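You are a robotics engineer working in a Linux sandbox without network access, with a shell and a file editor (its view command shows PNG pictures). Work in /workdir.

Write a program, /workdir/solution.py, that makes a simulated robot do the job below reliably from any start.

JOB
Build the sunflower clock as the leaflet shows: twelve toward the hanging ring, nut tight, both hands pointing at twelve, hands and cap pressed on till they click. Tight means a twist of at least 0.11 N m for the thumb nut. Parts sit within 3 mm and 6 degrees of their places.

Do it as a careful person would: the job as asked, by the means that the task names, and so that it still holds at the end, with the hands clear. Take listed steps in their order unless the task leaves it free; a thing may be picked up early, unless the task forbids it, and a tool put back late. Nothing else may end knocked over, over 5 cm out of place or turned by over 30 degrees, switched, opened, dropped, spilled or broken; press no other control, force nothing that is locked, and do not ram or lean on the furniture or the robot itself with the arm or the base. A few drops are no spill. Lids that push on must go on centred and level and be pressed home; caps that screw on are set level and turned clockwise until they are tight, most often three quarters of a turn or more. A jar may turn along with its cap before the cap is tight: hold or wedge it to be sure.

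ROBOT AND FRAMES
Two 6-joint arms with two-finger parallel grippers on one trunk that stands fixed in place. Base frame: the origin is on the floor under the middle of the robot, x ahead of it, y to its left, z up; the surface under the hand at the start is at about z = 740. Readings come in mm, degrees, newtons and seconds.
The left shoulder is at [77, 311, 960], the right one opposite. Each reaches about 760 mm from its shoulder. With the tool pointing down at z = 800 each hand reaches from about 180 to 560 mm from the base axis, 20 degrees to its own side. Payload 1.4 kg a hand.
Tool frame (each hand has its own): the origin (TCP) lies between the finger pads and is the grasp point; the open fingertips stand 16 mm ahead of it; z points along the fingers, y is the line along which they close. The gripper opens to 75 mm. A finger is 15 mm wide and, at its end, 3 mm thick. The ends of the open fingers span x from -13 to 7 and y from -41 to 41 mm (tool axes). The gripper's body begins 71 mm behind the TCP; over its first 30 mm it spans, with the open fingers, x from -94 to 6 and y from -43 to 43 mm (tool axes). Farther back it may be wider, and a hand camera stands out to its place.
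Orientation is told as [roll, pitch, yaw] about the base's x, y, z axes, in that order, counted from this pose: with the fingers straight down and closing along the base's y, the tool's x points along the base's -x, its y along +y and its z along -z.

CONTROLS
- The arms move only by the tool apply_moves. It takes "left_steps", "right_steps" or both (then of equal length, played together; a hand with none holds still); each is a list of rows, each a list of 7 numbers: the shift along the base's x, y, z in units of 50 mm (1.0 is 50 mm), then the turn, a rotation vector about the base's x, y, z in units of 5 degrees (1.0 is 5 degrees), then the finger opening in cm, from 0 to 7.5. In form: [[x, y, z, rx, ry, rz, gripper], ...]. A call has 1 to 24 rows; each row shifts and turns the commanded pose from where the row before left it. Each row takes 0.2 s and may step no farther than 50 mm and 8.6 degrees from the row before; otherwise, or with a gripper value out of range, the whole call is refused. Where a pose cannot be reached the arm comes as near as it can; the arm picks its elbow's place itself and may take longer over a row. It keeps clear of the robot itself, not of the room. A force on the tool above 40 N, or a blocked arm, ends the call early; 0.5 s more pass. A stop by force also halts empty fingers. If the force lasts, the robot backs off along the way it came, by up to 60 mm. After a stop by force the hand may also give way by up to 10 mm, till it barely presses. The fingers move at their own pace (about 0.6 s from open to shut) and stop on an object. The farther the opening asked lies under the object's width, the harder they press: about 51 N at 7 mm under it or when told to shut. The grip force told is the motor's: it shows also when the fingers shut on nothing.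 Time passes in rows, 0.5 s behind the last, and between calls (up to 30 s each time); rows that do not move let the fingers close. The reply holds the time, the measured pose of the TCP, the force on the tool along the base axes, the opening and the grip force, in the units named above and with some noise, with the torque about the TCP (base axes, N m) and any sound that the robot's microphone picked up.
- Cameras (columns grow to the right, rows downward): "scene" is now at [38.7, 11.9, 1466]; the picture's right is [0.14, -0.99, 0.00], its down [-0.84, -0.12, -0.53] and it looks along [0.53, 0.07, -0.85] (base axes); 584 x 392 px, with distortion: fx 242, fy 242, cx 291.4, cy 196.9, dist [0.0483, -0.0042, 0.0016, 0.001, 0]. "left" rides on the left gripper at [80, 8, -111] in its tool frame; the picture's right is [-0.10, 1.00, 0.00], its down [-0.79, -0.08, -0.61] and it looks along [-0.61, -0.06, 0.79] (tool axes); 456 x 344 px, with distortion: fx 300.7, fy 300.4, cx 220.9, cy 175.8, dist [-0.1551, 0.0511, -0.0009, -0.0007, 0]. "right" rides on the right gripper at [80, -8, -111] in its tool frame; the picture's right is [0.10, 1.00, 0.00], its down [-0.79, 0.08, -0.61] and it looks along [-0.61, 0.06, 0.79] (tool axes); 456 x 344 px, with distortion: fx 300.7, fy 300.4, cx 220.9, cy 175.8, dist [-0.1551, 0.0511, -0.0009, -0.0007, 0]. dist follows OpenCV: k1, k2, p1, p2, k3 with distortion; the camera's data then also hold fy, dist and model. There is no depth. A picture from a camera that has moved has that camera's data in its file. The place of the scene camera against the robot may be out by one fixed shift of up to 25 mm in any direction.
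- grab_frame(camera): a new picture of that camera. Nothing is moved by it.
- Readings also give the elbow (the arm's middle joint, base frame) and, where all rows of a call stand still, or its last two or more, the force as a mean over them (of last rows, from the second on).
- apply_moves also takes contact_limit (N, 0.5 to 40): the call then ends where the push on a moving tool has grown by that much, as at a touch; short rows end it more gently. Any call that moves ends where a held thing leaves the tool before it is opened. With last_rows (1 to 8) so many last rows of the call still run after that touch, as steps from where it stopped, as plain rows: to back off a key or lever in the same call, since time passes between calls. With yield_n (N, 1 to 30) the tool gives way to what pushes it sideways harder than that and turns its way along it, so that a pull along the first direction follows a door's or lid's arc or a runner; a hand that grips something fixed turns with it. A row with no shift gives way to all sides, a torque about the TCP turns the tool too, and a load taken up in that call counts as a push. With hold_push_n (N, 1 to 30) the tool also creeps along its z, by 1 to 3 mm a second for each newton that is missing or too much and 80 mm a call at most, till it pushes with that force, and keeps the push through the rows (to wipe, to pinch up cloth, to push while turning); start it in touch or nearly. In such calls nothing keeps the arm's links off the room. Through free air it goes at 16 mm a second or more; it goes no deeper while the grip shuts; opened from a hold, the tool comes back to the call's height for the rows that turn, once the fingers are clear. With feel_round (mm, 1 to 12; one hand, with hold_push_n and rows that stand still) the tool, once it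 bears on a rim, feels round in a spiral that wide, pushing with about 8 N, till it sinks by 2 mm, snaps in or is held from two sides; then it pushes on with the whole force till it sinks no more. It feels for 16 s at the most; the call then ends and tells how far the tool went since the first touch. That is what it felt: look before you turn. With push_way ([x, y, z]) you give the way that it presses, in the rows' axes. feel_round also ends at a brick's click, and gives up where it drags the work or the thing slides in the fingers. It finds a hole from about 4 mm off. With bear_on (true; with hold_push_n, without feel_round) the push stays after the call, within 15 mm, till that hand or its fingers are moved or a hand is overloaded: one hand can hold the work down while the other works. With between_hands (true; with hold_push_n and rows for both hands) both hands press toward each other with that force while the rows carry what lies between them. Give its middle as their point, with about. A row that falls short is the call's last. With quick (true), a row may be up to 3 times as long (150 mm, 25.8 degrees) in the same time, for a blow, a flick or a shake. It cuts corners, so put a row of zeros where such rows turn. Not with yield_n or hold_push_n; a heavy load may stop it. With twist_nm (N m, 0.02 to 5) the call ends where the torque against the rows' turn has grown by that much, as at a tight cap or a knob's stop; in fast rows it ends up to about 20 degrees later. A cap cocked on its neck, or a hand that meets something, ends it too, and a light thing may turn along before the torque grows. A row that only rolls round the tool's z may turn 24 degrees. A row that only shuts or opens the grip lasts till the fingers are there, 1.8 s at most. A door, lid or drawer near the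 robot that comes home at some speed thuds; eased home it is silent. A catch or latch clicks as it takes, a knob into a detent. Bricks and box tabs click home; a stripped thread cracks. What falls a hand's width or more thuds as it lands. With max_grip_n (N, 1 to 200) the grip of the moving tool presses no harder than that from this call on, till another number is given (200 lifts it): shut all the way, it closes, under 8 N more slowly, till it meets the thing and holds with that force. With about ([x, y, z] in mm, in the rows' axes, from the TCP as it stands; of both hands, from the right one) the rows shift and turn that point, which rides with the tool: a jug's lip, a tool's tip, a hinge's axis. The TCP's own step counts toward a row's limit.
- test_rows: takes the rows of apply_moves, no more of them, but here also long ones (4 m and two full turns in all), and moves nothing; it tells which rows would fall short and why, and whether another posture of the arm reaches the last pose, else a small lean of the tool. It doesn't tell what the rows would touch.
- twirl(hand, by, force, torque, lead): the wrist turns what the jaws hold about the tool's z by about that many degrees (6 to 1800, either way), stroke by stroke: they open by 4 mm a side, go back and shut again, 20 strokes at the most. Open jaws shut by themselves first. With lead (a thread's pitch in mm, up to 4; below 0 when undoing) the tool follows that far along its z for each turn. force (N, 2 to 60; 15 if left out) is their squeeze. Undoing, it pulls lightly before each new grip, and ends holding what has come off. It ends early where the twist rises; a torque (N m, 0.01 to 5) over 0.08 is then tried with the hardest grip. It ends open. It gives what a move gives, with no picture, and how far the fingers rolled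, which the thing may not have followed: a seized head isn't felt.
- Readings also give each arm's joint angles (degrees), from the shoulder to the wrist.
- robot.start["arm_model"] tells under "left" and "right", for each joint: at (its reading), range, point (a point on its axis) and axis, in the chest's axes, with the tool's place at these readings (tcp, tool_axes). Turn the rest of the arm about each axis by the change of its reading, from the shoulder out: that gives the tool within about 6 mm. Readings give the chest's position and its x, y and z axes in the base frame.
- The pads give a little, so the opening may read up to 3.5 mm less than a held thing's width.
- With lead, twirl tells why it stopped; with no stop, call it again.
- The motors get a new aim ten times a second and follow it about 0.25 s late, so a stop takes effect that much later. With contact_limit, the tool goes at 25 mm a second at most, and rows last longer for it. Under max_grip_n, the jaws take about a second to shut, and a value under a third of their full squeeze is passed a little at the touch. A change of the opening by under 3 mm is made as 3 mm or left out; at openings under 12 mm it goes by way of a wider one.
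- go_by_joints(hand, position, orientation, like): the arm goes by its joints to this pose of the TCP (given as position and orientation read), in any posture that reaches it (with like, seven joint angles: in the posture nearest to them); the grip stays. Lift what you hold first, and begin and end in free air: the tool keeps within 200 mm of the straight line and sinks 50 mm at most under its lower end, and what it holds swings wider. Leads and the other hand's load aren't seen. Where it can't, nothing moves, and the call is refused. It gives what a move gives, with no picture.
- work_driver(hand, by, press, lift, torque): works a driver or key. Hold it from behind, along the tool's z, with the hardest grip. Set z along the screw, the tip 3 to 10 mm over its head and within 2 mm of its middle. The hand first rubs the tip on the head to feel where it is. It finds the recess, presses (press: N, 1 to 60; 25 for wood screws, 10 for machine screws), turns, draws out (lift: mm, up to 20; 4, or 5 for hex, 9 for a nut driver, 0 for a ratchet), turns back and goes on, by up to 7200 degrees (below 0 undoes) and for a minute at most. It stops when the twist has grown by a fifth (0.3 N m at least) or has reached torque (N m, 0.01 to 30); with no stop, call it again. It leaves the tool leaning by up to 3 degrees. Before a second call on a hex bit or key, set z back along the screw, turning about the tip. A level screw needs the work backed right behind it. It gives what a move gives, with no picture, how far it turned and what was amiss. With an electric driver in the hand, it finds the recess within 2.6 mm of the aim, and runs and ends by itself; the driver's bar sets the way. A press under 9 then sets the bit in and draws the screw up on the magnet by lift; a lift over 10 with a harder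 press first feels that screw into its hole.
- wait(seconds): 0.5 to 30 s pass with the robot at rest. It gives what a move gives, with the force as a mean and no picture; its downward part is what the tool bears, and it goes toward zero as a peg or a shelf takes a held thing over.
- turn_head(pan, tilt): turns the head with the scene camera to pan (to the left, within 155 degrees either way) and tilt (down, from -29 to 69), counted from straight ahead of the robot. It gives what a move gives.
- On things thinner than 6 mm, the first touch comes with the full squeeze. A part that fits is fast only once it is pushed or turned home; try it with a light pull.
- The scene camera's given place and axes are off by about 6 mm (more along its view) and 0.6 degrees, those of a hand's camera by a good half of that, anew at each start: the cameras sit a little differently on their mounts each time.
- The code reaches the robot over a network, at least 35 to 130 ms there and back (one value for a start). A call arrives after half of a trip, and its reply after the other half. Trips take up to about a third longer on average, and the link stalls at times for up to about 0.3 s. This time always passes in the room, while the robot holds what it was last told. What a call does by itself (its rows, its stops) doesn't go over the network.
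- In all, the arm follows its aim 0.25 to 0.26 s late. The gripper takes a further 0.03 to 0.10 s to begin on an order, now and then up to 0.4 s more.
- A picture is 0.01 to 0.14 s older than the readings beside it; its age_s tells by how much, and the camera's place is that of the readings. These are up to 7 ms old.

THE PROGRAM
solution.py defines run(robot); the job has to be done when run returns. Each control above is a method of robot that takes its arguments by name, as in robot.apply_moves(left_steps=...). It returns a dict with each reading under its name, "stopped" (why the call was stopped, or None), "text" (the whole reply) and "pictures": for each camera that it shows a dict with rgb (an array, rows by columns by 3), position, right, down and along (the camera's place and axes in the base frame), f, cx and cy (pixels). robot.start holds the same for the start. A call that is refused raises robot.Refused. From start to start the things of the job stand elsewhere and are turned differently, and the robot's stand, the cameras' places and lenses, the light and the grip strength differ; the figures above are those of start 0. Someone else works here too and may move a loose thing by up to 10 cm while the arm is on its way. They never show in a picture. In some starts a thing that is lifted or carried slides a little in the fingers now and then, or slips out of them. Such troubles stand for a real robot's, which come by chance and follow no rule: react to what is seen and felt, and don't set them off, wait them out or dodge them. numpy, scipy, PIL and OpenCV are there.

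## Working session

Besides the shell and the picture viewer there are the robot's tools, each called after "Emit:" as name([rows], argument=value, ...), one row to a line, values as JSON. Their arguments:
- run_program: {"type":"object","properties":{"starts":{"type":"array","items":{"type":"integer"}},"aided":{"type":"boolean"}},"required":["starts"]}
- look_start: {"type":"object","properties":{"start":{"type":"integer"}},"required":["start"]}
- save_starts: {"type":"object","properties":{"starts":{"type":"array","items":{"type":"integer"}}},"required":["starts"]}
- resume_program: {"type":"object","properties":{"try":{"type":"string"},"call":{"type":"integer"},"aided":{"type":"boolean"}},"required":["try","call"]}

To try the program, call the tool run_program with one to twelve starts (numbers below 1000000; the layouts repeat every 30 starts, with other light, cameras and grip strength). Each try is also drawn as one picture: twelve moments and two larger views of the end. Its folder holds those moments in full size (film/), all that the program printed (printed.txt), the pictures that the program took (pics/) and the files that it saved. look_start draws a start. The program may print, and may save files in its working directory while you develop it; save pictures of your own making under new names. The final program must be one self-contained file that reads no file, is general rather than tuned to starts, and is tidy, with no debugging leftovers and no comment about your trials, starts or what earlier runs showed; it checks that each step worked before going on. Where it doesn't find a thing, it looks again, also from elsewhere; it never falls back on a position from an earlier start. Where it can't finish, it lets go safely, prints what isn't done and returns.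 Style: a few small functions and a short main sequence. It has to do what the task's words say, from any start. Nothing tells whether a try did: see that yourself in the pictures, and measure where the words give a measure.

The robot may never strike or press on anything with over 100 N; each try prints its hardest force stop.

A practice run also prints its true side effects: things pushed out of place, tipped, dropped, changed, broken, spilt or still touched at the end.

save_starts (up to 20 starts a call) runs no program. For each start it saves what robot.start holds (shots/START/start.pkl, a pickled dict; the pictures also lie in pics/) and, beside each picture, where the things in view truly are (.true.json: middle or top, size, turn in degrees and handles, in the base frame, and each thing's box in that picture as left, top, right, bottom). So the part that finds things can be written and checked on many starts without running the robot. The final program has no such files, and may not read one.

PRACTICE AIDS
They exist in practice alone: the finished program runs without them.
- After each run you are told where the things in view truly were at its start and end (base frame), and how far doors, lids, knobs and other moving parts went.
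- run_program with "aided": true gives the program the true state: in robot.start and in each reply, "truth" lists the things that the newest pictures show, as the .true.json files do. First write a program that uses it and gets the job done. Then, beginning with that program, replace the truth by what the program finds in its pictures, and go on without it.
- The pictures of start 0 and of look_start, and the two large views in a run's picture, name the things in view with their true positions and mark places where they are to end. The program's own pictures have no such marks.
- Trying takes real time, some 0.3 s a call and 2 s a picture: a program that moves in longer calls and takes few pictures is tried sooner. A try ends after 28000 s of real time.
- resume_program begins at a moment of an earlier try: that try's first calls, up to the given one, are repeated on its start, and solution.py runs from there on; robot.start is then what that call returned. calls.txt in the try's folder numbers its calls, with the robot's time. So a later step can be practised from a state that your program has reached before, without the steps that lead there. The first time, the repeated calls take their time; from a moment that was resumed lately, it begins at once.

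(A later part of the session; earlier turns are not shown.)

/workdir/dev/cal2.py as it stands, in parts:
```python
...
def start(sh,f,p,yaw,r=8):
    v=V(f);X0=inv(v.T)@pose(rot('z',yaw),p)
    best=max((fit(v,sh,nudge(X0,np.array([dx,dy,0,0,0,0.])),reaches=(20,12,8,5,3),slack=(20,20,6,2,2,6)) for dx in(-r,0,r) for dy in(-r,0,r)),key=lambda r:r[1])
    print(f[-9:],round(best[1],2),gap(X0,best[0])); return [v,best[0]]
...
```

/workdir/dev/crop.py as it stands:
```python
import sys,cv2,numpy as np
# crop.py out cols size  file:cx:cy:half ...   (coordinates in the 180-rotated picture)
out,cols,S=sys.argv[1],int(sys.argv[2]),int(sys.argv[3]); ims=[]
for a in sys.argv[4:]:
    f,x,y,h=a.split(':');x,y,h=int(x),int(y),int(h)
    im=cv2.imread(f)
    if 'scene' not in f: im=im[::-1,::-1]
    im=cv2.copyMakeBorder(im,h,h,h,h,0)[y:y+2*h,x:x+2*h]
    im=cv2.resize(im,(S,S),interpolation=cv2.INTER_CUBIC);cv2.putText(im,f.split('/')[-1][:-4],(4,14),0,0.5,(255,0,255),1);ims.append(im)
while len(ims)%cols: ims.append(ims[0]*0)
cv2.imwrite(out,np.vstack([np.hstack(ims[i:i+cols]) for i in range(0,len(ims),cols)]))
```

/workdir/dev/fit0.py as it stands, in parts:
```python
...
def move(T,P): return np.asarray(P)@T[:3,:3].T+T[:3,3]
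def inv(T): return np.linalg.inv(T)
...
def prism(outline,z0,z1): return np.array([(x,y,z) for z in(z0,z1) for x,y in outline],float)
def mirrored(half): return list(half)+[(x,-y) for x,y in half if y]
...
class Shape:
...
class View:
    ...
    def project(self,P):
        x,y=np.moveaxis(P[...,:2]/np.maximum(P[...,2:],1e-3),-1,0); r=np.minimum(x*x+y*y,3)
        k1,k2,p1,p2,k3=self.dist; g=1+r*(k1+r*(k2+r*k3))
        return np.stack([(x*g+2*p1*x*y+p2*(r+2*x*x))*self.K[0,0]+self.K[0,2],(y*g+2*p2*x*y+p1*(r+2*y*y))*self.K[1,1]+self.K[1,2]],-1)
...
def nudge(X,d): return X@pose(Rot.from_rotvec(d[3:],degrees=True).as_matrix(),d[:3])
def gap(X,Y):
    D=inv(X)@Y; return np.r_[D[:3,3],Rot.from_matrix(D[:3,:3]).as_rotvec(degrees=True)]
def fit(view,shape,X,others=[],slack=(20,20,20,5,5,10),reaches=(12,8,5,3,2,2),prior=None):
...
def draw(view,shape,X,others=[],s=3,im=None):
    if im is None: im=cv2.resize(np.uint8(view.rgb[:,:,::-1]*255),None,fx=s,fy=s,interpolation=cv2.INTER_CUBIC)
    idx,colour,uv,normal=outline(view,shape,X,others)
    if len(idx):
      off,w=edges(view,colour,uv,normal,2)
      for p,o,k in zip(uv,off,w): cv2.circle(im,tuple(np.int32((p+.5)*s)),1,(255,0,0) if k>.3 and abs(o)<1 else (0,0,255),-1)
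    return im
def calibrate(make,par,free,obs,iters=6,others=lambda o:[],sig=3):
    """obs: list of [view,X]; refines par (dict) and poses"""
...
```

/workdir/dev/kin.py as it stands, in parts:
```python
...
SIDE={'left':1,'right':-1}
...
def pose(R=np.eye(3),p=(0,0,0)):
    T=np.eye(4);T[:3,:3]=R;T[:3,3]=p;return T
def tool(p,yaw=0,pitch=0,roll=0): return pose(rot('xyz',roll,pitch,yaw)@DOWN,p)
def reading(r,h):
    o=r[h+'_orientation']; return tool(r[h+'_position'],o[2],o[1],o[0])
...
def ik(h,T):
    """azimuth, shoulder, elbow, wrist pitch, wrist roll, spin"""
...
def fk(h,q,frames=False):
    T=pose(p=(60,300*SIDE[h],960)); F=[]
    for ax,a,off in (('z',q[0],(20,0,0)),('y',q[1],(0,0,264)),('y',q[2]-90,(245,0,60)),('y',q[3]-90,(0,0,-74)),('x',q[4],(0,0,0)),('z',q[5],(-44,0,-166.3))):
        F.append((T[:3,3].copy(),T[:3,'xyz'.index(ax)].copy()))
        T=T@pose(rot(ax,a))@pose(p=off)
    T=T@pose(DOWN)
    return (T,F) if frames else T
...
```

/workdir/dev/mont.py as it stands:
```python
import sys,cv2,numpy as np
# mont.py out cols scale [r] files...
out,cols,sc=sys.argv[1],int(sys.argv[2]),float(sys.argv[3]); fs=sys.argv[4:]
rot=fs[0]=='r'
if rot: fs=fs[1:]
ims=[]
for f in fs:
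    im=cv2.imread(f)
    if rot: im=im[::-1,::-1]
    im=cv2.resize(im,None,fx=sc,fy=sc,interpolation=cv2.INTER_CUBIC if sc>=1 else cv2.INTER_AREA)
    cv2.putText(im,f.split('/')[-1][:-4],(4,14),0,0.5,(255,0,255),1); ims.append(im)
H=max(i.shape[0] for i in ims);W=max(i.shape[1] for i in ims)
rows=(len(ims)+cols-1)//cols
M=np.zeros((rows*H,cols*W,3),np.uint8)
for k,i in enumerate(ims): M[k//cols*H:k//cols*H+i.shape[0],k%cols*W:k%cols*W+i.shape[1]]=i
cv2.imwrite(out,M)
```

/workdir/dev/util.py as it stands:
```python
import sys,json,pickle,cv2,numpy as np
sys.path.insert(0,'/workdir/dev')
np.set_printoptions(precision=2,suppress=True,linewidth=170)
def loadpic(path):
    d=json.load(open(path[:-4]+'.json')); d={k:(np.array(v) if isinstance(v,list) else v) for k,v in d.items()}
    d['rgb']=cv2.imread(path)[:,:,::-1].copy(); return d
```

View /tmp/a.png

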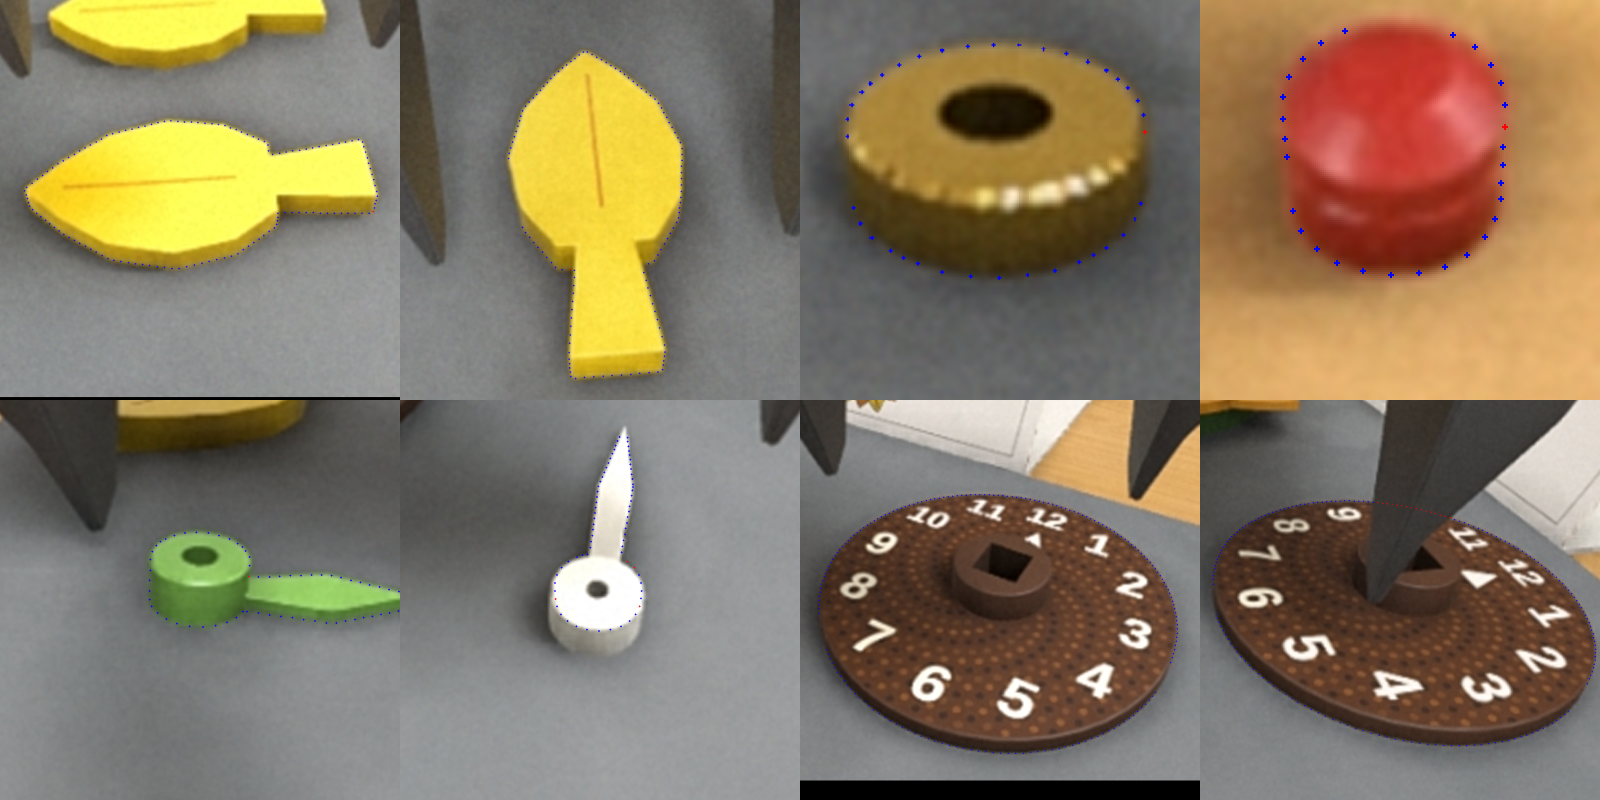

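View /tmp/b.png

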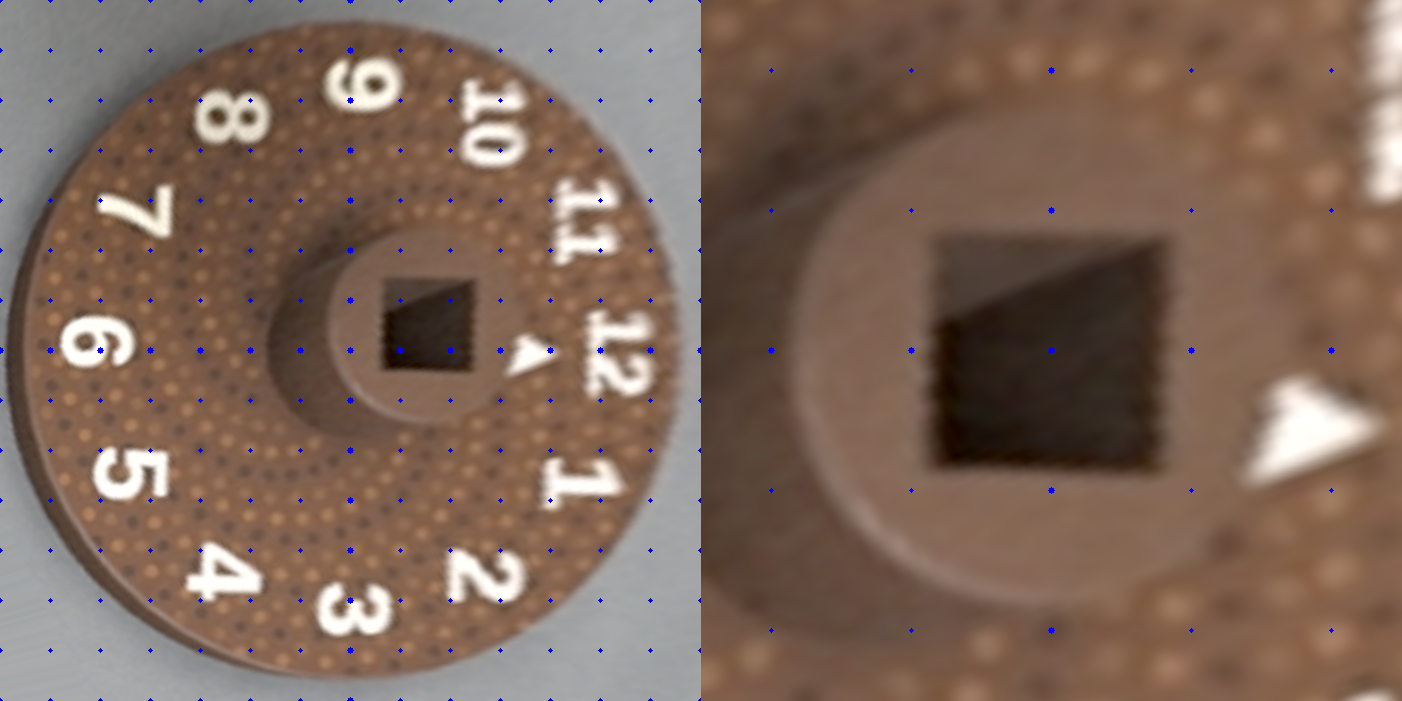

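```bash
cd /workdir
cat > dev/t2.py <<'E'
import pickle
LOG=[]
def run(robot):
    st=robot.start
    cmd={h:reading(st,h) for h in SIDE}
    def go(h,T,g=7.5,tag='',speed=30,rest=2,**kw):
        q0,q1=ik(h,cmd[h]),ik(h,T)
        assert q1 is not None and q1[2]>25 and q1[3]<88, q1
        P=cmd[h]; d=np.linalg.norm(T[:3,3]-P[:3,3])
        dr=Rot.from_matrix(T[:3,:3]@P[:3,:3].T).as_rotvec(degrees=True); n=int(max(d/speed,np.linalg.norm(dr)/7))+1
        rows=[list((T[:3,3]-P[:3,3])/n/50)+list(dr/n/5)+[g]]*n+[[0]*6+[g]]*rest
        while rows:
            r=robot.apply_moves(**{h+'_steps':rows[:24]},**kw); rows=rows[24:]
        cmd[h]=T; LOG.append((tag,h,T,r))
        return r
    def say(tag,h,r):
        print(tag,r['t'],r[h+'_position'],r[h+'_orientation'],r[h+'_wrist_force'],r[h+'_ft_torque'],r[h+'_width'],r['stopped'],[l for l in r['text'].split('\n') if not l.startswith(('left_','right_','chest','head','t:')) and 'joints allow' not in l]); return r
    def snap(c,tag):
        r=robot.grab_frame(camera=c); LOG.append(('snap',tag,None,r)); return r
    # finger side view
    go('left',tool([380,60,900],0,0),g=0)
    go('right',tool([380,-20,880],90,-35)); snap('right','side')
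    go('right',tool([380,0,860],90,-45)); snap('right','side')
    go('right',tool([380,-250,900],0,0))
    h='left'
    # dither settling
    def dither(T,amp,n):
        q=ik(h,T);P=T;rows=[]
        for k in range(n+1):
            Q=fk(h,q+amp*(1-k/n)*(-1)**k); rows.append(list((Q[:3,3]-P[:3,3])/50)+list(Rot.from_matrix(Q[:3,:3]@P[:3,:3].T).as_rotvec(degrees=True)/5)+[0]);P=Q
        r=robot.apply_moves(left_steps=rows);LOG.append(('dith',h,T,r))
    rng=np.random.default_rng(0)
    for k in range(8):
        T=tool([430,60,900]+rng.normal(0,15,3),-35+rng.normal(0,10),-10)
        go(h,T,g=0,tag='rnd'); LOG.append(('wait',h,T,robot.wait(seconds=1)))
        dither(T,np.array([.6,2,-1.6,-1.2,.9,.9])*(1 if k<4 else 1.5),12)
    # slow descent and stiffness on the board
    go(h,tool([440,210,880],0,-10),g=0)
    go(h,tool([410,220,800],0,-10),g=0)
    for z in (790,780,770,765,760,755,750,745,735,720,700,680,660,700,740,760,780,800):
        say(f'z{z}',h,go(h,tool([410,220,z],0,-10),g=0,tag='press',rest=1,speed=10))
        if z in(755,660): snap(h,'press')
    say('contact',h,robot.apply_moves(left_steps=[[0,0,-.1,0,0,0,0]]*16,contact_limit=3))
    say('wait',h,robot.wait(seconds=1))
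    for f in (5,15,30):
        say(f'hold{f}',h,robot.apply_moves(left_steps=[[0,0,0,0,0,0,0]]*12,hold_push_n=f,push_way=[0,0,-1]))
        say('wait',h,robot.wait(seconds=1))
    say('up50',h,robot.apply_moves(left_steps=[[0,0,.2,0,0,0,0]]*5))
    r=say('up50',h,robot.apply_moves(left_steps=[[0,0,.2,0,0,0,0]]*5))
    cmd[h]=reading(r,h)
    # move the clock by its boss
    say('a',h,go(h,tool([430,200,890],0,-15),g=4))
    say('a',h,go(h,tool([555,105,880],0,-20),g=4))
    say('a',h,go(h,tool([555,105,830],0,-20),g=4,speed=10));snap(h,'boss')
    r=say('a',h,go(h,tool([555,105,805],0,-20),g=4,speed=10));snap(h,'boss')
    pickle.dump(LOG,open('log.pkl','wb'))
E
cat dev/kin.py dev/t2.py > solution.py; python3 - <<'E'
import sys;sys.path.insert(0,'/workdir/dev')
from kin import *
for h,T in[('left',tool([380,60,900],0,0)),('right',tool([380,-20,880],90,-35)),('right',tool([380,0,860],90,-45)),('left',tool([555,105,880],0,-20)),('left',tool([430,60,930],-35,-10))]: print(ik(h,T).round())
E
```

```text
[-33.  39.  71.  70.   0.  33.]
[ 35.  24. 101.  33.  28.  50.]
[ 34.  25. 109.  17.  36.  47.]
[-22.  57.  42.  62.   7.  21.]
[-33.  40.  61.  69.  -0.  -2.]
```

Emit:
run_program(starts=[9])

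```text
start 9: the program ran to its end; ended at 118 s after 68 calls; force stops 1, the hardest at 47 N; side effects: none; picture: runs/006_start9/film.png
truly, at the start (base frame, mm): clock back middle [567.0, 105.0, 794.0], turned -90.0 degrees; wooden petal middle [420.0, 345.0, 754.0], turned 95.0 degrees; wooden petal middle [510.0, 329.0, 754.0], turned 90.0 degrees; wooden petal middle [585.0, 329.0, 754.0], turned 90.0 degrees; wooden petal middle [660.0, 329.0, 754.0], turned 90.0 degrees; wooden petal middle [353.0, 23.0, 750.0], turned 132.0 degrees; wooden petal middle [449.0, -129.0, 754.0], turned -130.0 degrees; wooden petal middle [578.0, 533.0, 753.0], turned -61.0 degrees; wooden petal middle [694.0, 476.0, 754.0], turned 153.0 degrees; seed face middle [630.0, -135.0, 758.0], turned -90.0 degrees; thumb nut middle [495.0, 459.0, 753.0], turned 72.0 degrees; hour hand middle [461.0, -230.0, 753.0], turned -90.0 degrees; minute hand middle [581.0, -255.0, 753.0], turned -90.0 degrees; end cap middle [318.0, 311.0, 746.0], turned 141.0 degrees; coffee bean beaker middle [340.0, -650.0, 920.0], turned 90.0 degrees; sponge middle [485.0, -555.0, 896.0]
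truly, at the end (base frame, mm): clock back middle [567.0, 105.0, 794.0], turned -90.0 degrees; wooden petal middle [420.0, 345.0, 754.0], turned 95.0 degrees; wooden petal middle [510.0, 329.0, 754.0], turned 90.0 degrees; wooden petal middle [585.0, 329.0, 754.0], turned 90.0 degrees; wooden petal middle [660.0, 329.0, 754.0], turned 90.0 degrees; wooden petal middle [353.0, 23.0, 750.0], turned 132.0 degrees; wooden petal middle [449.0, -129.0, 754.0], turned -130.0 degrees; seed face middle [630.0, -135.0, 758.0], turned -90.0 degrees; hour hand middle [461.0, -230.0, 753.0], turned -90.0 degrees; minute hand middle [581.0, -255.0, 753.0], turned -90.0 degrees; end cap middle [318.0, 311.0, 746.0], turned 141.0 degrees; sunflower clock parts board middle [555.0, 105.0, 744.0], turned -90.0 degrees; sunflower clock leaflet middle [827.0, 105.0, 873.0], turned -90.0 degrees; sponge middle [485.0, -555.0, 896.0]
2, -7.9, -0.8] [-0.3, -0.6, -2.7] [0.01, -0.09, 0.0] 0.0 None ['stops so far: 1, the hardest at 47 N']
z800 89.9 [407.8, 216.3, 864.3] [0.2, -7.9, -0.8] [-0.5, -0.3, -3.9] [0.01, -0.05, 0.0] 0.0 None ['stops so far: 1, the hardest at 47 N']
contact 91.4 [411.0, 215.3, 863.6] [0.0, -8.6, -0.9] [0.2, 0.2, 0.2] [0.0, -0.09, -0.01] 0.0 stopped in row 4 (left hand): the force on the tool changed by as much as was asked; the commanded pose now lies on the row's line, as far along as the tool got ['stops so far: 1, the hardest at 47 N', "stopped in row 4 (left hand): the force on the tool changed by as much as was asked; the commanded pose now lies on the row's line, as far along as the tool got"]
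wait 92.9 [411.0, 215.3, 863.6] [0.0, -8.6, -0.9] [-0.3, 0.4, -0.8] [-0.03, -0.05, -0.02] 0.0 None ['stops so far: 1, the hardest at 47 N']
hold5 95.9 [411.4, 215.2, 837.1] [-0.1, -9.0, -0.9] [0.0, 1.1, 3.5] [-0.03, 0.09, 0.0] 0.0 None ['stops so far: 1, the hardest at 47 N']
wait 97.5 [411.7, 215.1, 836.9] [-0.1, -9.1, -0.9] [0.6, -0.6, 2.2] [0.02, 0.08, 0.0] 0.0 None ['stops so far: 1, the hardest at 47 N']
hold15 100.5 [412.3, 214.9, 765.0] [0.0, -8.7, -0.8] [0.4, -0.2, 2.3] [0.04, 0.1, 0.03] 0.0 None ['stops so far: 1, the hardest at 47 N']
wait 102.0 [413.7, 214.6, 764.4] [-0.1, -9.0, -0.8] [0.1, 0.0, 2.9] [0.0, 0.07, 0.03] 0.0 None ['stops so far: 1, the hardest at 47 N']
hold30 105.0 [413.4, 214.6, 762.0] [0.1, -8.5, -0.9] [-7.9, 1.4, 30.8] [0.03, 0.05, 0.04] 0.0 None ['stops so far: 1, the hardest at 47 N']
wait 106.6 [413.5, 214.6, 762.0] [0.1, -8.5, -0.9] [-8.0, 2.0, 31.5] [0.03, 0.04, 0.03] 0.0 None ['stops so far: 1, the hardest at 47 N']
up50 108.2 [413.6, 214.3, 764.8] [0.0, -8.6, -0.9] [4.9, -1.1, 3.9] [0.05, 0.02, -0.02] 0.0 None ['stops so far: 1, the hardest at 47 N']
up50 109.8 [403.2, 216.6, 799.6] [0.4, -6.8, -1.0] [-0.3, 0.1, -2.8] [0.0, -0.07, -0.02] 0.0 None ['stops so far: 1, the hardest at 47 N']
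a 111.5 [433.3, 201.8, 890.8] [-0.5, -14.6, -0.1] [2.0, 0.2, -2.2] [-0.08, -0.03, -0.05] 40.1 None ['stops so far: 1, the hardest at 47 N']
a 113.7 [561.9, 104.8, 901.5] [-1.4, -22.1, -0.1] [-8.4, 3.9, -2.2] [-0.12, -0.05, -0.09] 40.1 None ['stops so far: 1, the hardest at 47 N']
a 116.0 [561.6, 104.8, 857.0] [-1.2, -21.6, -0.1] [1.2, 0.2, 3.5] [-0.02, 0.06, -0.07] 40.1 None ['stops so far: 1, the hardest at 47 N']
a 117.6 [562.3, 104.2, 835.6] [-1.4, -22.0, -0.1] [-0.4, 0.6, 2.0] [-0.01, 0.08, -0.04] 40.1 None ['stops so far: 1, the hardest at 47 N']
```

```bash
cd /workdir; head -18 runs/006_start9/printed.txt | cut -c1-330; python3 - <<'E'
import sys;sys.path.insert(0,'/workdir/dev')
from util import *
from kin import *
L=pickle.load(open('runs/006_start9/log.pkl','rb'))
for tag,h,T,r in L:
    if tag in('rnd','wait','dith','press'):
        qc=ik(h,T);q=ik(h,reading(r,h)); print(tag,r['t'],q-qc,(reading(r,h)-T)[:3,3],r[h+'_wrist_force'])
E
cd runs/006_start9/pics; python3 ../../../dev/mont.py /tmp/a.png 3 1.3 r $(ls *t.png | tail -n +3)
```

```text
z790 68.7 [413.1, 214.6, 798.8] [-0.4, -10.6, -0.8] [-0.8, -0.6, 2.0] [0.02, 0.1, -0.04] 0.0 None []
z780 69.9 [413.8, 214.6, 789.0] [-0.4, -10.6, -0.8] [1.3, -0.5, 2.3] [-0.05, 0.08, -0.05] 0.0 None []
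z770 71.2 [413.7, 214.8, 778.6] [-0.4, -10.6, -0.7] [0.8, -1.0, 3.2] [-0.04, 0.04, -0.03] 0.0 None []
z765 72.2 [414.1, 214.7, 773.6] [-0.4, -10.6, -0.7] [-1.3, -0.8, 2.5] [0.0, 0.09, -0.04] 0.0 None []
z760 73.2 [414.6, 214.5, 768.2] [-0.4, -10.6, -0.7] [0.8, -0.3, 2.6] [0.0, 0.1, -0.02] 0.0 None []
z755 74.1 [414.1, 214.6, 764.5] [-0.4, -10.6, -0.7] [-0.1, -0.3, 5.4] [0.0, 0.09, -0.03] 0.0 None []
z750 75.2 [414.1, 214.6, 764.3] [-0.4, -10.6, -0.7] [-1.3, -0.2, 7.5] [0.01, 0.1, -0.06] 0.0 None []
z745 76.2 [414.1, 214.6, 764.0] [-0.4, -10.6, -0.7] [-2.1, -0.2, 11.5] [0.02, 0.08, -0.04] 0.0 None []
z735 77.4 [414.2, 214.9, 763.2] [-0.4, -10.6, -0.7] [-5.4, 0.6, 18.5] [0.02, 0.07, -0.01] 0.0 None []
z720 78.5 [414.2, 214.8, 762.5] [-0.4, -10.5, -0.7] [-9.1, 1.4, 28.4] [0.03, 0.02, -0.03] 0.0 None []
z700 79.9 [412.5, 215.2, 758.7] [-0.1, -9.3, -0.7] [-10.6, 1.6, 38.8] [0.01, -0.02, 0.02] 0.0 None []
z680 80.8 [417.2, 214.1, 762.7] [-0.3, -10.4, -0.7] [-4.5, 1.1, 23.8] [0.04, 0.16, -0.03] 0.7 stopped in row 2 (left hand): the force on the tool passed its limit at 47 N (the readings are from after the stop); the commanded pose is now the measured one ['stops so far: 1, the hardest at 47 N', 'stopped in row 2 (left hand): the 
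z660 82.1 [417.5, 213.8, 763.8] [-0.4, -10.4, -0.7] [-2.4, -0.2, 13.2] [0.03, 0.08, -0.01] 0.0 None ['stops so far: 1, the hardest at 47 N']
z700 84.0 [408.7, 215.7, 766.7] [0.0, -8.4, -0.8] [3.1, -1.0, -3.3] [-0.03, -0.09, 0.0] 0.0 None ['stops so far: 1, the hardest at 47 N']
z740 85.8 [405.6, 216.5, 805.3] [0.2, -7.9, -0.9] [0.0, -0.2, -2.9] [0.02, -0.1, -0.02] 0.0 None ['stops so far: 1, the hardest at 47 N']
z760 87.1 [407.1, 216.6, 824.8] [0.2, -7.9, -0.8] [-0.1, -1.3, -3.8] [-0.03, -0.06, -0.03] 0.0 None ['stops so far: 1, the hardest at 47 N']
z780 88.5 [408.1, 216.2, 844.5] [0.2, -7.9, -0.8] [-0.3, -0.6, -2.7] [0.01, -0.09, 0.0] 0.0 None ['stops so far: 1, the hardest at 47 N']
z800 89.9 [407.8, 216.3, 864.3] [0.2, -7.9, -0.8] [-0.5, -0.3, -3.9] [0.01, -0.05, 0.0] 0.0 None ['stops so far: 1, the hardest at 47 N']
rnd 15.8 [ 0.08 -1.02  0.57  1.15  0.75  0.85] [-4.29  5.38  5.09] [-7.6, 4.5, -0.7]
wait 17.4 [ 0.08 -0.96  0.44  1.22  0.73  0.75] [-4.09  5.28  5.19] [-7.8, 5.3, -2.1]
dith 20.6 [ 0.08  0.07 -0.34  0.56  0.58  0.46] [0.21 2.18 0.99] [-0.4, 0.2, 1.2]
rnd 22.0 [-0.1   2.26 -1.21  0.59 -0.65 -0.93] [ -0.26  -2.12 -10.96] [7.0, -4.3, 1.6]
wait 23.6 [-0.07  2.16 -0.78  0.46 -0.65 -0.76] [ -1.26  -1.32 -12.06] [6.7, -4.3, 0.1]
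dith 26.7 [-0.08  1.63 -0.18  0.33 -0.26 -0.25] [ -2.26   0.08 -10.86] [6.1, -3.4, 0.2]
rnd 28.1 [-0.02 -1.04 -0.95  1.31  0.68  0.88] [ 0.66  0.98 11.85] [0.0, -0.3, 1.9]
wait 29.7 [-0.01 -1.05 -0.89  1.26  0.66  0.78] [ 0.66  1.08 11.65] [-1.0, 0.2, 2.1]
dith 32.9 [ 0.05 -0.28 -0.34  0.33  0.48  0.43] [1.26 0.88 3.55] [-1.0, 0.5, -0.4]
rnd 34.2 [ 0.35  1.97 -1.09  1.04  0.9   0.63] [ 1.38  4.78 -8.81] [5.8, -4.3, 0.9]
wait 35.8 [ 0.34  2.02 -1.16  1.07  0.9   0.64] [ 1.48  4.58 -8.81] [6.8, -3.2, 0.4]
dith 39.0 [ 0.18  1.67 -0.55  0.23  0.61  0.41] [ 1.18  2.58 -9.11] [3.1, -2.4, -0.6]
rnd 40.6 [-0.31 -1.3   1.12 -0.94 -0.65 -0.63] [-2.14 -3.16  4.53] [-6.6, 3.9, -2.7]
wait 42.1 [-0.3  -1.31  1.15 -0.94 -0.63 -0.55] [-2.14 -3.06  4.53] [-6.5, 4.0, -0.4]
dith 45.3 [-0.15  0.14  0.08 -0.57 -0.26 -0.09] [ 0.56 -2.56 -1.37] [1.5, -0.6, 0.1]
rnd 46.7 [-0.16  1.71 -1.02  1.11  0.73  0.73] [-1.47  1.3  -7.72] [5.3, -3.5, 0.7]
wait 48.3 [-0.12  1.71 -1.02  1.11  0.62  0.7 ] [-1.47  1.3  -7.72] [5.3, -4.3, 0.5]
dith 51.5 [-0.14  1.61 -0.42  0.21  0.46  0.32] [-0.77  0.5  -9.62] [0.9, -0.8, -0.9]
rnd 52.8 [ 0.16 -1.19  1.21 -1.04  1.07  0.87] [2.15 3.09 3.75] [-8.6, 5.5, -2.0]
wait 54.4 [ 0.16 -1.2   1.19 -1.02  1.06  0.78] [2.15 3.09 3.85] [-7.0, 4.9, -1.4]
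dith 57.6 [ 0.13  0.16  0.07 -0.24  0.58  0.38] [ 1.65  1.79 -1.45] [-3.4, 2.9, -0.8]
rnd 59.0 [ 0.2   1.86 -0.79  0.87 -0.53 -0.43] [-1.83  1.6  -9.96] [7.7, -3.3, 0.7]
wait 60.6 [ 0.19  1.74 -0.6   0.7  -0.54 -0.41] [-1.93  1.5  -9.96] [6.6, -3.9, 0.4]
dith 63.8 [ 0.11  1.62 -0.57  0.35 -0.01 -0.03] [-0.33  1.2  -9.26] [2.6, -0.9, -1.2]
press 68.7 [-0.62 -0.87 -1.01  1.2  -0.3  -0.21] [ 3.1 -5.4  8.8] [-0.8, -0.6, 2.0]
press 69.9 [-0.59 -0.84 -1.15  1.3  -0.3  -0.23] [ 3.8 -5.4  9. ] [1.3, -0.5, 2.3]
press 71.2 [-0.56 -0.87 -1.01  1.2  -0.29 -0.16] [ 3.7 -5.2  8.6] [0.8, -1.0, 3.2]
press 72.2 [-0.56 -0.83 -1.09  1.24 -0.29 -0.16] [ 4.1 -5.3  8.6] [-1.3, -0.8, 2.5]
press 73.2 [-0.58 -0.71 -1.19  1.23 -0.29 -0.15] [ 4.6 -5.5  8.2] [0.8, -0.3, 2.6]
press 74.1 [-0.58 -1.01 -1.06  1.4  -0.29 -0.15] [ 4.1 -5.4  9.5] [-0.1, -0.3, 5.4]
press 75.2 [-0.58 -1.74 -1.21  2.27 -0.29 -0.15] [ 4.1 -5.4 14.3] [-1.3, -0.2, 7.5]
press 76.2 [-0.58 -2.46 -1.34  3.13 -0.29 -0.15] [ 4.1 -5.4 19. ] [-2.1, -0.2, 11.5]
press 77.4 [-0.53 -3.92 -1.53  4.76 -0.3  -0.19] [ 4.2 -5.1 28.2] [-5.4, 0.6, 18.5]
press 78.5 [-0.53 -6.19 -1.78  7.39 -0.32 -0.18] [ 4.2 -5.2 42.5] [-9.1, 1.4, 28.4]
press 79.9 [-0.55 -8.47 -2.58 11.71 -0.27 -0.13] [ 2.5 -4.8 58.7] [-10.6, 1.6, 38.8]
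press 80.8 [ -0.57 -12.6   -2.32  14.45  -0.23  -0.15] [ 7.2 -5.9 82.7] [-4.5, 1.1, 23.8]
press 82.1 [ -0.56 -16.39  -1.65  17.56  -0.33  -0.15] [  7.5  -6.2 103.8] [-2.4, -0.2, 13.2]
press 84.0 [-0.56 -9.59 -2.91 14.06 -0.37 -0.18] [-1.3 -4.3 66.7] [3.1, -1.0, -3.3]
press 85.8 [-0.6  -8.11 -4.81 15.01 -0.29 -0.23] [-4.4 -3.5 65.3] [0.0, -0.2, -2.9]
press 87.1 [-0.52 -6.98 -6.31 15.38 -0.29 -0.2 ] [-2.9 -3.4 64.8] [-0.1, -1.3, -3.8]
press 88.5 [-0.55 -5.89 -7.7  15.67 -0.28 -0.18] [-1.9 -3.8 64.5] [-0.3, -0.6, -2.7]
press 89.9 [-0.54 -5.03 -8.68 15.8  -0.28 -0.18] [-2.2 -3.7 64.3] [-0.5, -0.3, -3.9]
```

View /tmp/a.png

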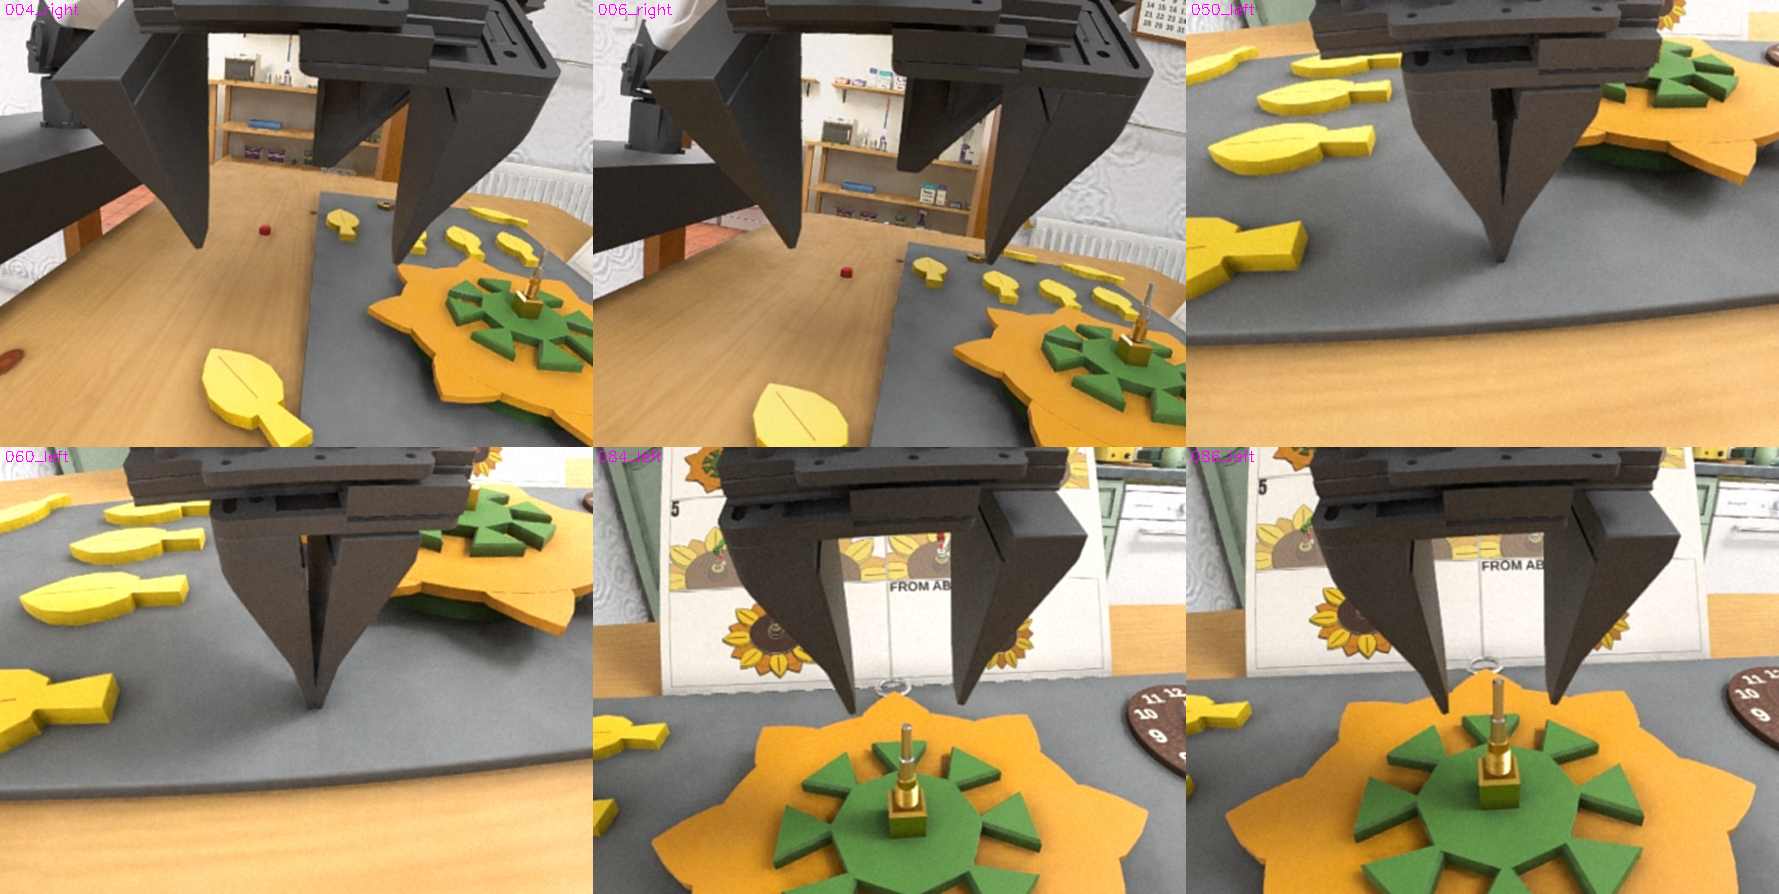

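```bash
cd /workdir
cat > dev/cal3.py <<'E'
import sys;sys.path.insert(0,'/workdir/dev')
from util import *
from fit0 import *
from scipy.optimize import least_squares
A='runs/004_start9/pics/';B='runs/005_start9/pics/'
par,Xs=pickle.load(open('dev/clockcal.pkl','rb'))
L=pickle.load(open('runs/005_start9/log.pkl','rb'))
sn=[l for l in L if l[0]=='snap']
M=[inv(reading(l[2],'left'))@View(l[3]['pictures']['left']).T for l in sn[:7]]
print(np.array([gap(M[0],m) for m in M]).std(0)); M=M[0]; print(M)
fs=[A+'013',A+'016',A+'018',A+'020',A+'023']+[B+x for x in('177','180','184','187','192','195','199')]
Q=[ik('left',View(loadpic(f+'_left.png')).T@inv(M)) for f in fs]
def res(x,w=1):
    r=[]
    for q,X in zip(Q,Xs):
        T,F=fk('left',q,True); reach2=np.hypot(*(F[3][0]-F[1][0])[:2]);reach3=np.hypot(*(F[3][0]-F[2][0])[:2])
        b=x[:6]+np.array([0,x[12]*reach2/500,x[13]*reach3/250,0,0,0]); X=X.copy();X[:3,3]*=1+x[14]/100
        r.append(gap(pose(p=(555+x[15],105+x[16],773)),fk('left',q+b)@nudge(M,x[6:12])@X)/[1,1,1,.3,.3,.3])
    return np.r_[np.ravel(r),x/np.r_[[2]*6,2,2,2,.25,.25,.25,1,1,1,.5,.5]] if w else np.array(r)*[1,1,1,.3,.3,.3]
s=least_squares(res,np.zeros(17));print(s.x);print(np.hstack([res(s.x,0),np.array(Q).round()]))
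E
python3 dev/cal3.py; python3 dev/crop.py /tmp/a.png 3 600 runs/006_start9/pics/006_right.png:260:85:65 runs/004_start9/pics/009_left.png:125:130:95 runs/004_start9/pics/009_left.png:355:110:100
```

```text
[0.21 0.26 0.37 0.07 0.04 0.01]
[[  -0.1    -0.79   -0.61   81.14]
 [   1.     -0.08   -0.06    7.54]
 [  -0.     -0.61    0.79 -111.21]
 [   0.      0.      0.      1.  ]]
[-0.36 -0.65  1.04 -1.25  1.02  2.37  2.87 -0.82 -5.72 -0.09  0.27  0.03 -0.15  0.31 -0.2   0.23  0.07]
[[ -0.01   0.89  -0.11   0.06   0.17   0.11 -16.    67.    19.    80.     4.    16.  ]
 [  2.     0.27   0.8   -0.1   -0.14   0.11 -16.    65.    44.    63.     4.    16.  ]
 [  0.1    0.75  -0.43   0.04   0.23   0.15 -16.    74.    20.    76.     2.    15.  ]
 [  0.44  -1.7    0.04  -0.12  -0.28  -0.68 -12.    44.    91.    14.   -18.   -26.  ]
 [ -1.54  -0.79  -0.33  -0.21   0.19  -0.59  -9.    57.    63.    50.   -35.   -77.  ]
 [  0.07   0.88  -0.48   0.06   0.13   0.08 -22.    48.    52.    68.    -1.    -8.  ]
 [  0.36   0.52  -0.47  -0.08   0.09   0.12 -21.    48.    60.    56.    -2.    -9.  ]
 [  0.49   0.32  -0.49  -0.04   0.05   0.09 -16.    56.    49.    68.    -7.   -54.  ]
 [ -0.64  -1.26   0.32   0.09   0.19  -0.05 -26.    57.    45.    70.     6.    45.  ]
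 [  0.05   1.15   0.27  -0.    -0.18   0.08 -18.    53.    56.    73.     0.   -92.  ]
 [  0.01  -0.94   1.15   0.14  -0.06  -0.08 -22.    51.    45.    76.    -0.     1.  ]
 [ -0.44   0.21  -0.15  -0.02  -0.06   0.16 -21.    28.   113.     6.     0.     1.  ]]
```

View /tmp/a.png

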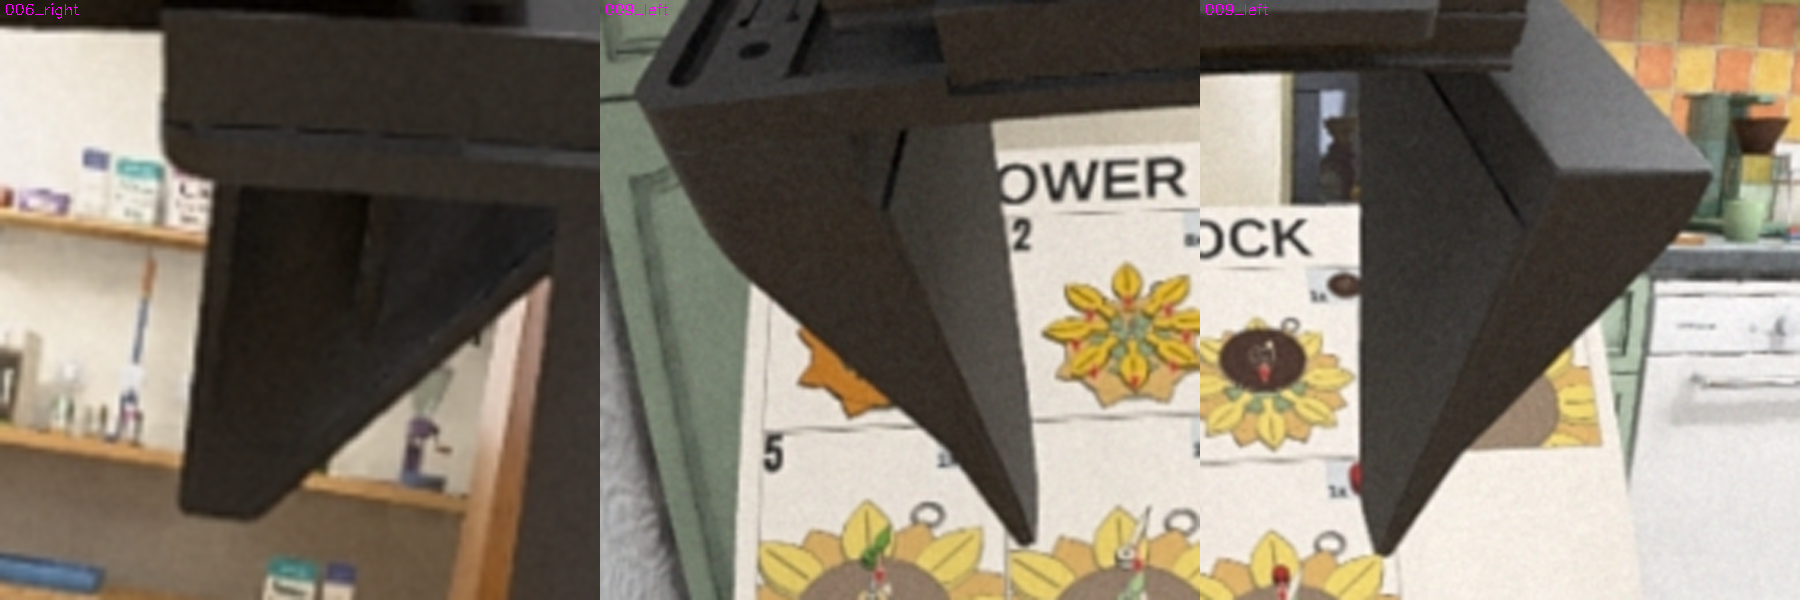

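```bash
cd /workdir
cat > dev/cal4.py <<'E'
import sys;sys.path.insert(0,'/workdir/dev')
from util import *
from fit0 import *
def fingers(p,w):
    S=[]
    for s in(1,-1):
        lv=[(16,p['xa'],6,p['t0']),(p['z1'],p['xa']-(16-p['z1'])*p['sl'],6,p['t1']),(p['z2'],p['xa']-(16-p['z2'])*p['sl'],6,p['t2']),(-68,p['xa']-84*p['sl'],6,p['t3'])]
        ring=[[(x,s*(w/2+p['g']+y),z) for x,y in((xa,0),(xb,0),(xb,t),(xa,t*.5))] for z,xa,xb,t in lv]
        S+=[('dark',np.array(ring[0]+ring[1])),('dark',np.array(ring[1]+ring[2]+ring[3]))]
    return S
BODY=Shape([('dark',prism(mirrored([(10,70),(-94,70)]),-110,-62))],50)
par=dict(xa=-2,t0=2,z1=-3,t1=5,z2=-48,t2=20,t3=20,sl=.95,g=0)
obs=[]
for s in range(30):
    d=pickle.load(open(f'shots/{s}/start.pkl','rb'))
    for h in SIDE:
        v=View(d['pictures'][h]); obs.append([v,inv(v.T)@reading(d,h),75,h]); 
M9={h:obs[18+i][1] for i,h in enumerate(SIDE)}
for f,w in(('005_start9/pics/231_left',45),('005_start9/pics/235_left',18),('006_start9/pics/084_left',40),('006_start9/pics/086_left',40),('004_start9/pics/049_right',20),('004_start9/pics/004_left',75),('004_start9/pics/009_left',75),('005_start9/pics/246_right',75)):
    h=f.split('_')[-1]; obs.append([View(loadpic('runs/'+f+'.png')),M9[h],w,h])
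X0=[o[1].copy() for o in obs]
free=['xa','t0','z1','t1','z2','t2','t3','sl']
for it in range(9):
    H=np.diag([1/(.1 if k=='sl' else 3)**2 for k in free]);g=np.zeros(len(free));q=[];shs={w:Shape(fingers(par,w)) for w in{o[2] for o in obs}}
    for o,x0 in zip(obs,X0):
        v,sh=o[0],shs[o[2]]
        D=[(np.vstack([p for _,p in fingers({**par,k:par[k]+.01},o[2])])-sh.points)*100 for k in free]
        o[1],good,(idx,uv,n,w,res)=fit(v,sh,o[1],[(BODY,o[1])],reaches=(20,12,8,5) if it==0 else (6,4) if it<3 else (3,2),slack=(5,5,5,.3,.3,.3),prior=x0);X=o[1];q.append(good)
        P=sh.marks[idx,:3];u0=v.project(move(X,P)); r=((uv-u0)*n).sum(1); ia,ib,f=sh.ref[idx].T;ia,ib=ia.astype(int),ib.astype(int)
        J=np.stack([((v.project(move(nudge(X,e*.01),P))-u0)*n).sum(1)*100 for e in np.eye(6)],1)
        G=np.stack([((v.project(move(X,P+.01*(d[ia]*(1-f[:,None])+d[ib]*f[:,None])))-u0)*n).sum(1)*100 for d in D],1)
        k=np.sqrt(w/(1+(r/(3 if it<4 else .7))**2))[:,None]*(1 if o[2]==75 else 3); J,G,r=J*k,G*k,r*k[:,0]
        G2=G-J@np.linalg.solve(J.T@J+np.diag([.04,.04,.04,10,10,10]),J.T@G); H+=G2.T@G2; g+=G2.T@r
    for k,x in zip(free,np.linalg.solve(H,g)): par[k]+=x
print({k:round(float(x),2) for k,x in par.items()});print(np.round(q,2))
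G=np.array([gap(x0,o[1]) for o,x0 in zip(obs,X0)])
print('mean',G[:60:2].mean(0),G[1:60:2].mean(0),'sd',G[:60].std(0));print(G[[18,19]]);print(G[60:])
cv2.imwrite('/tmp/a.png',np.hstack([draw(obs[i][0],shs[obs[i][2]],obs[i][1],[(BODY,obs[i][1])],s=2)[::-1,::-1][:480] for i in(61,67)]))
E
time python3 dev/cal4.py
```

```text
{'xa': -7.11, 't0': 2.7, 'z1': -9.79, 't1': 7.12, 'z2': -53.13, 't2': 25.01, 't3': 25.07, 'sl': 0.69, 'g': 0.0}
[0.94 0.97 0.95 0.9  0.9  0.93 0.96 0.9  0.95 0.92 0.95 0.94 0.94 0.94 0.93 0.93 0.94 0.96 0.94 0.92 0.92 0.92 0.95 0.94 0.91 0.92 0.94 0.91 0.91 0.93 0.94 0.89 0.9
 0.95 0.93 0.94 0.87 0.92 0.92 0.92 0.94 0.97 0.94 0.92 0.95 0.95 0.92 0.92 0.91 0.92 0.88 0.93 0.92 0.89 0.92 0.93 0.92 0.93 0.91 0.87 0.94 0.78 0.93 0.9  0.77 0.88
 0.94 0.94]
mean [ 0.7  -0.01 -0.71 -0.02  0.07 -0.02] [-0.21  0.58 -0.3   0.1   0.02  0.01] sd [3.12 2.37 3.41 0.16 0.11 0.09]
[[-3.88 -3.5   4.14 -0.09  0.13  0.02]
 [-6.2   3.57  2.46  0.24 -0.08 -0.06]]
[[-3.52 -3.41  3.14 -0.05  0.05  0.06]
 [-1.91 -3.16  0.11 -0.   -0.09  0.11]
 [-3.44 -3.4   2.93 -0.07  0.07  0.06]
 [-3.41 -3.4   2.81 -0.09  0.06  0.03]
 [-4.77  3.35 -0.16  0.18 -0.08 -0.09]
 [-3.89 -3.51  4.04 -0.05  0.1   0.04]
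 [-3.87 -3.5   4.02 -0.08  0.1   0.02]
 [-6.21  3.56  2.46  0.23 -0.07 -0.06]]
real	0m5.810s
user	0m5.736s
sys	0m0.157s
```

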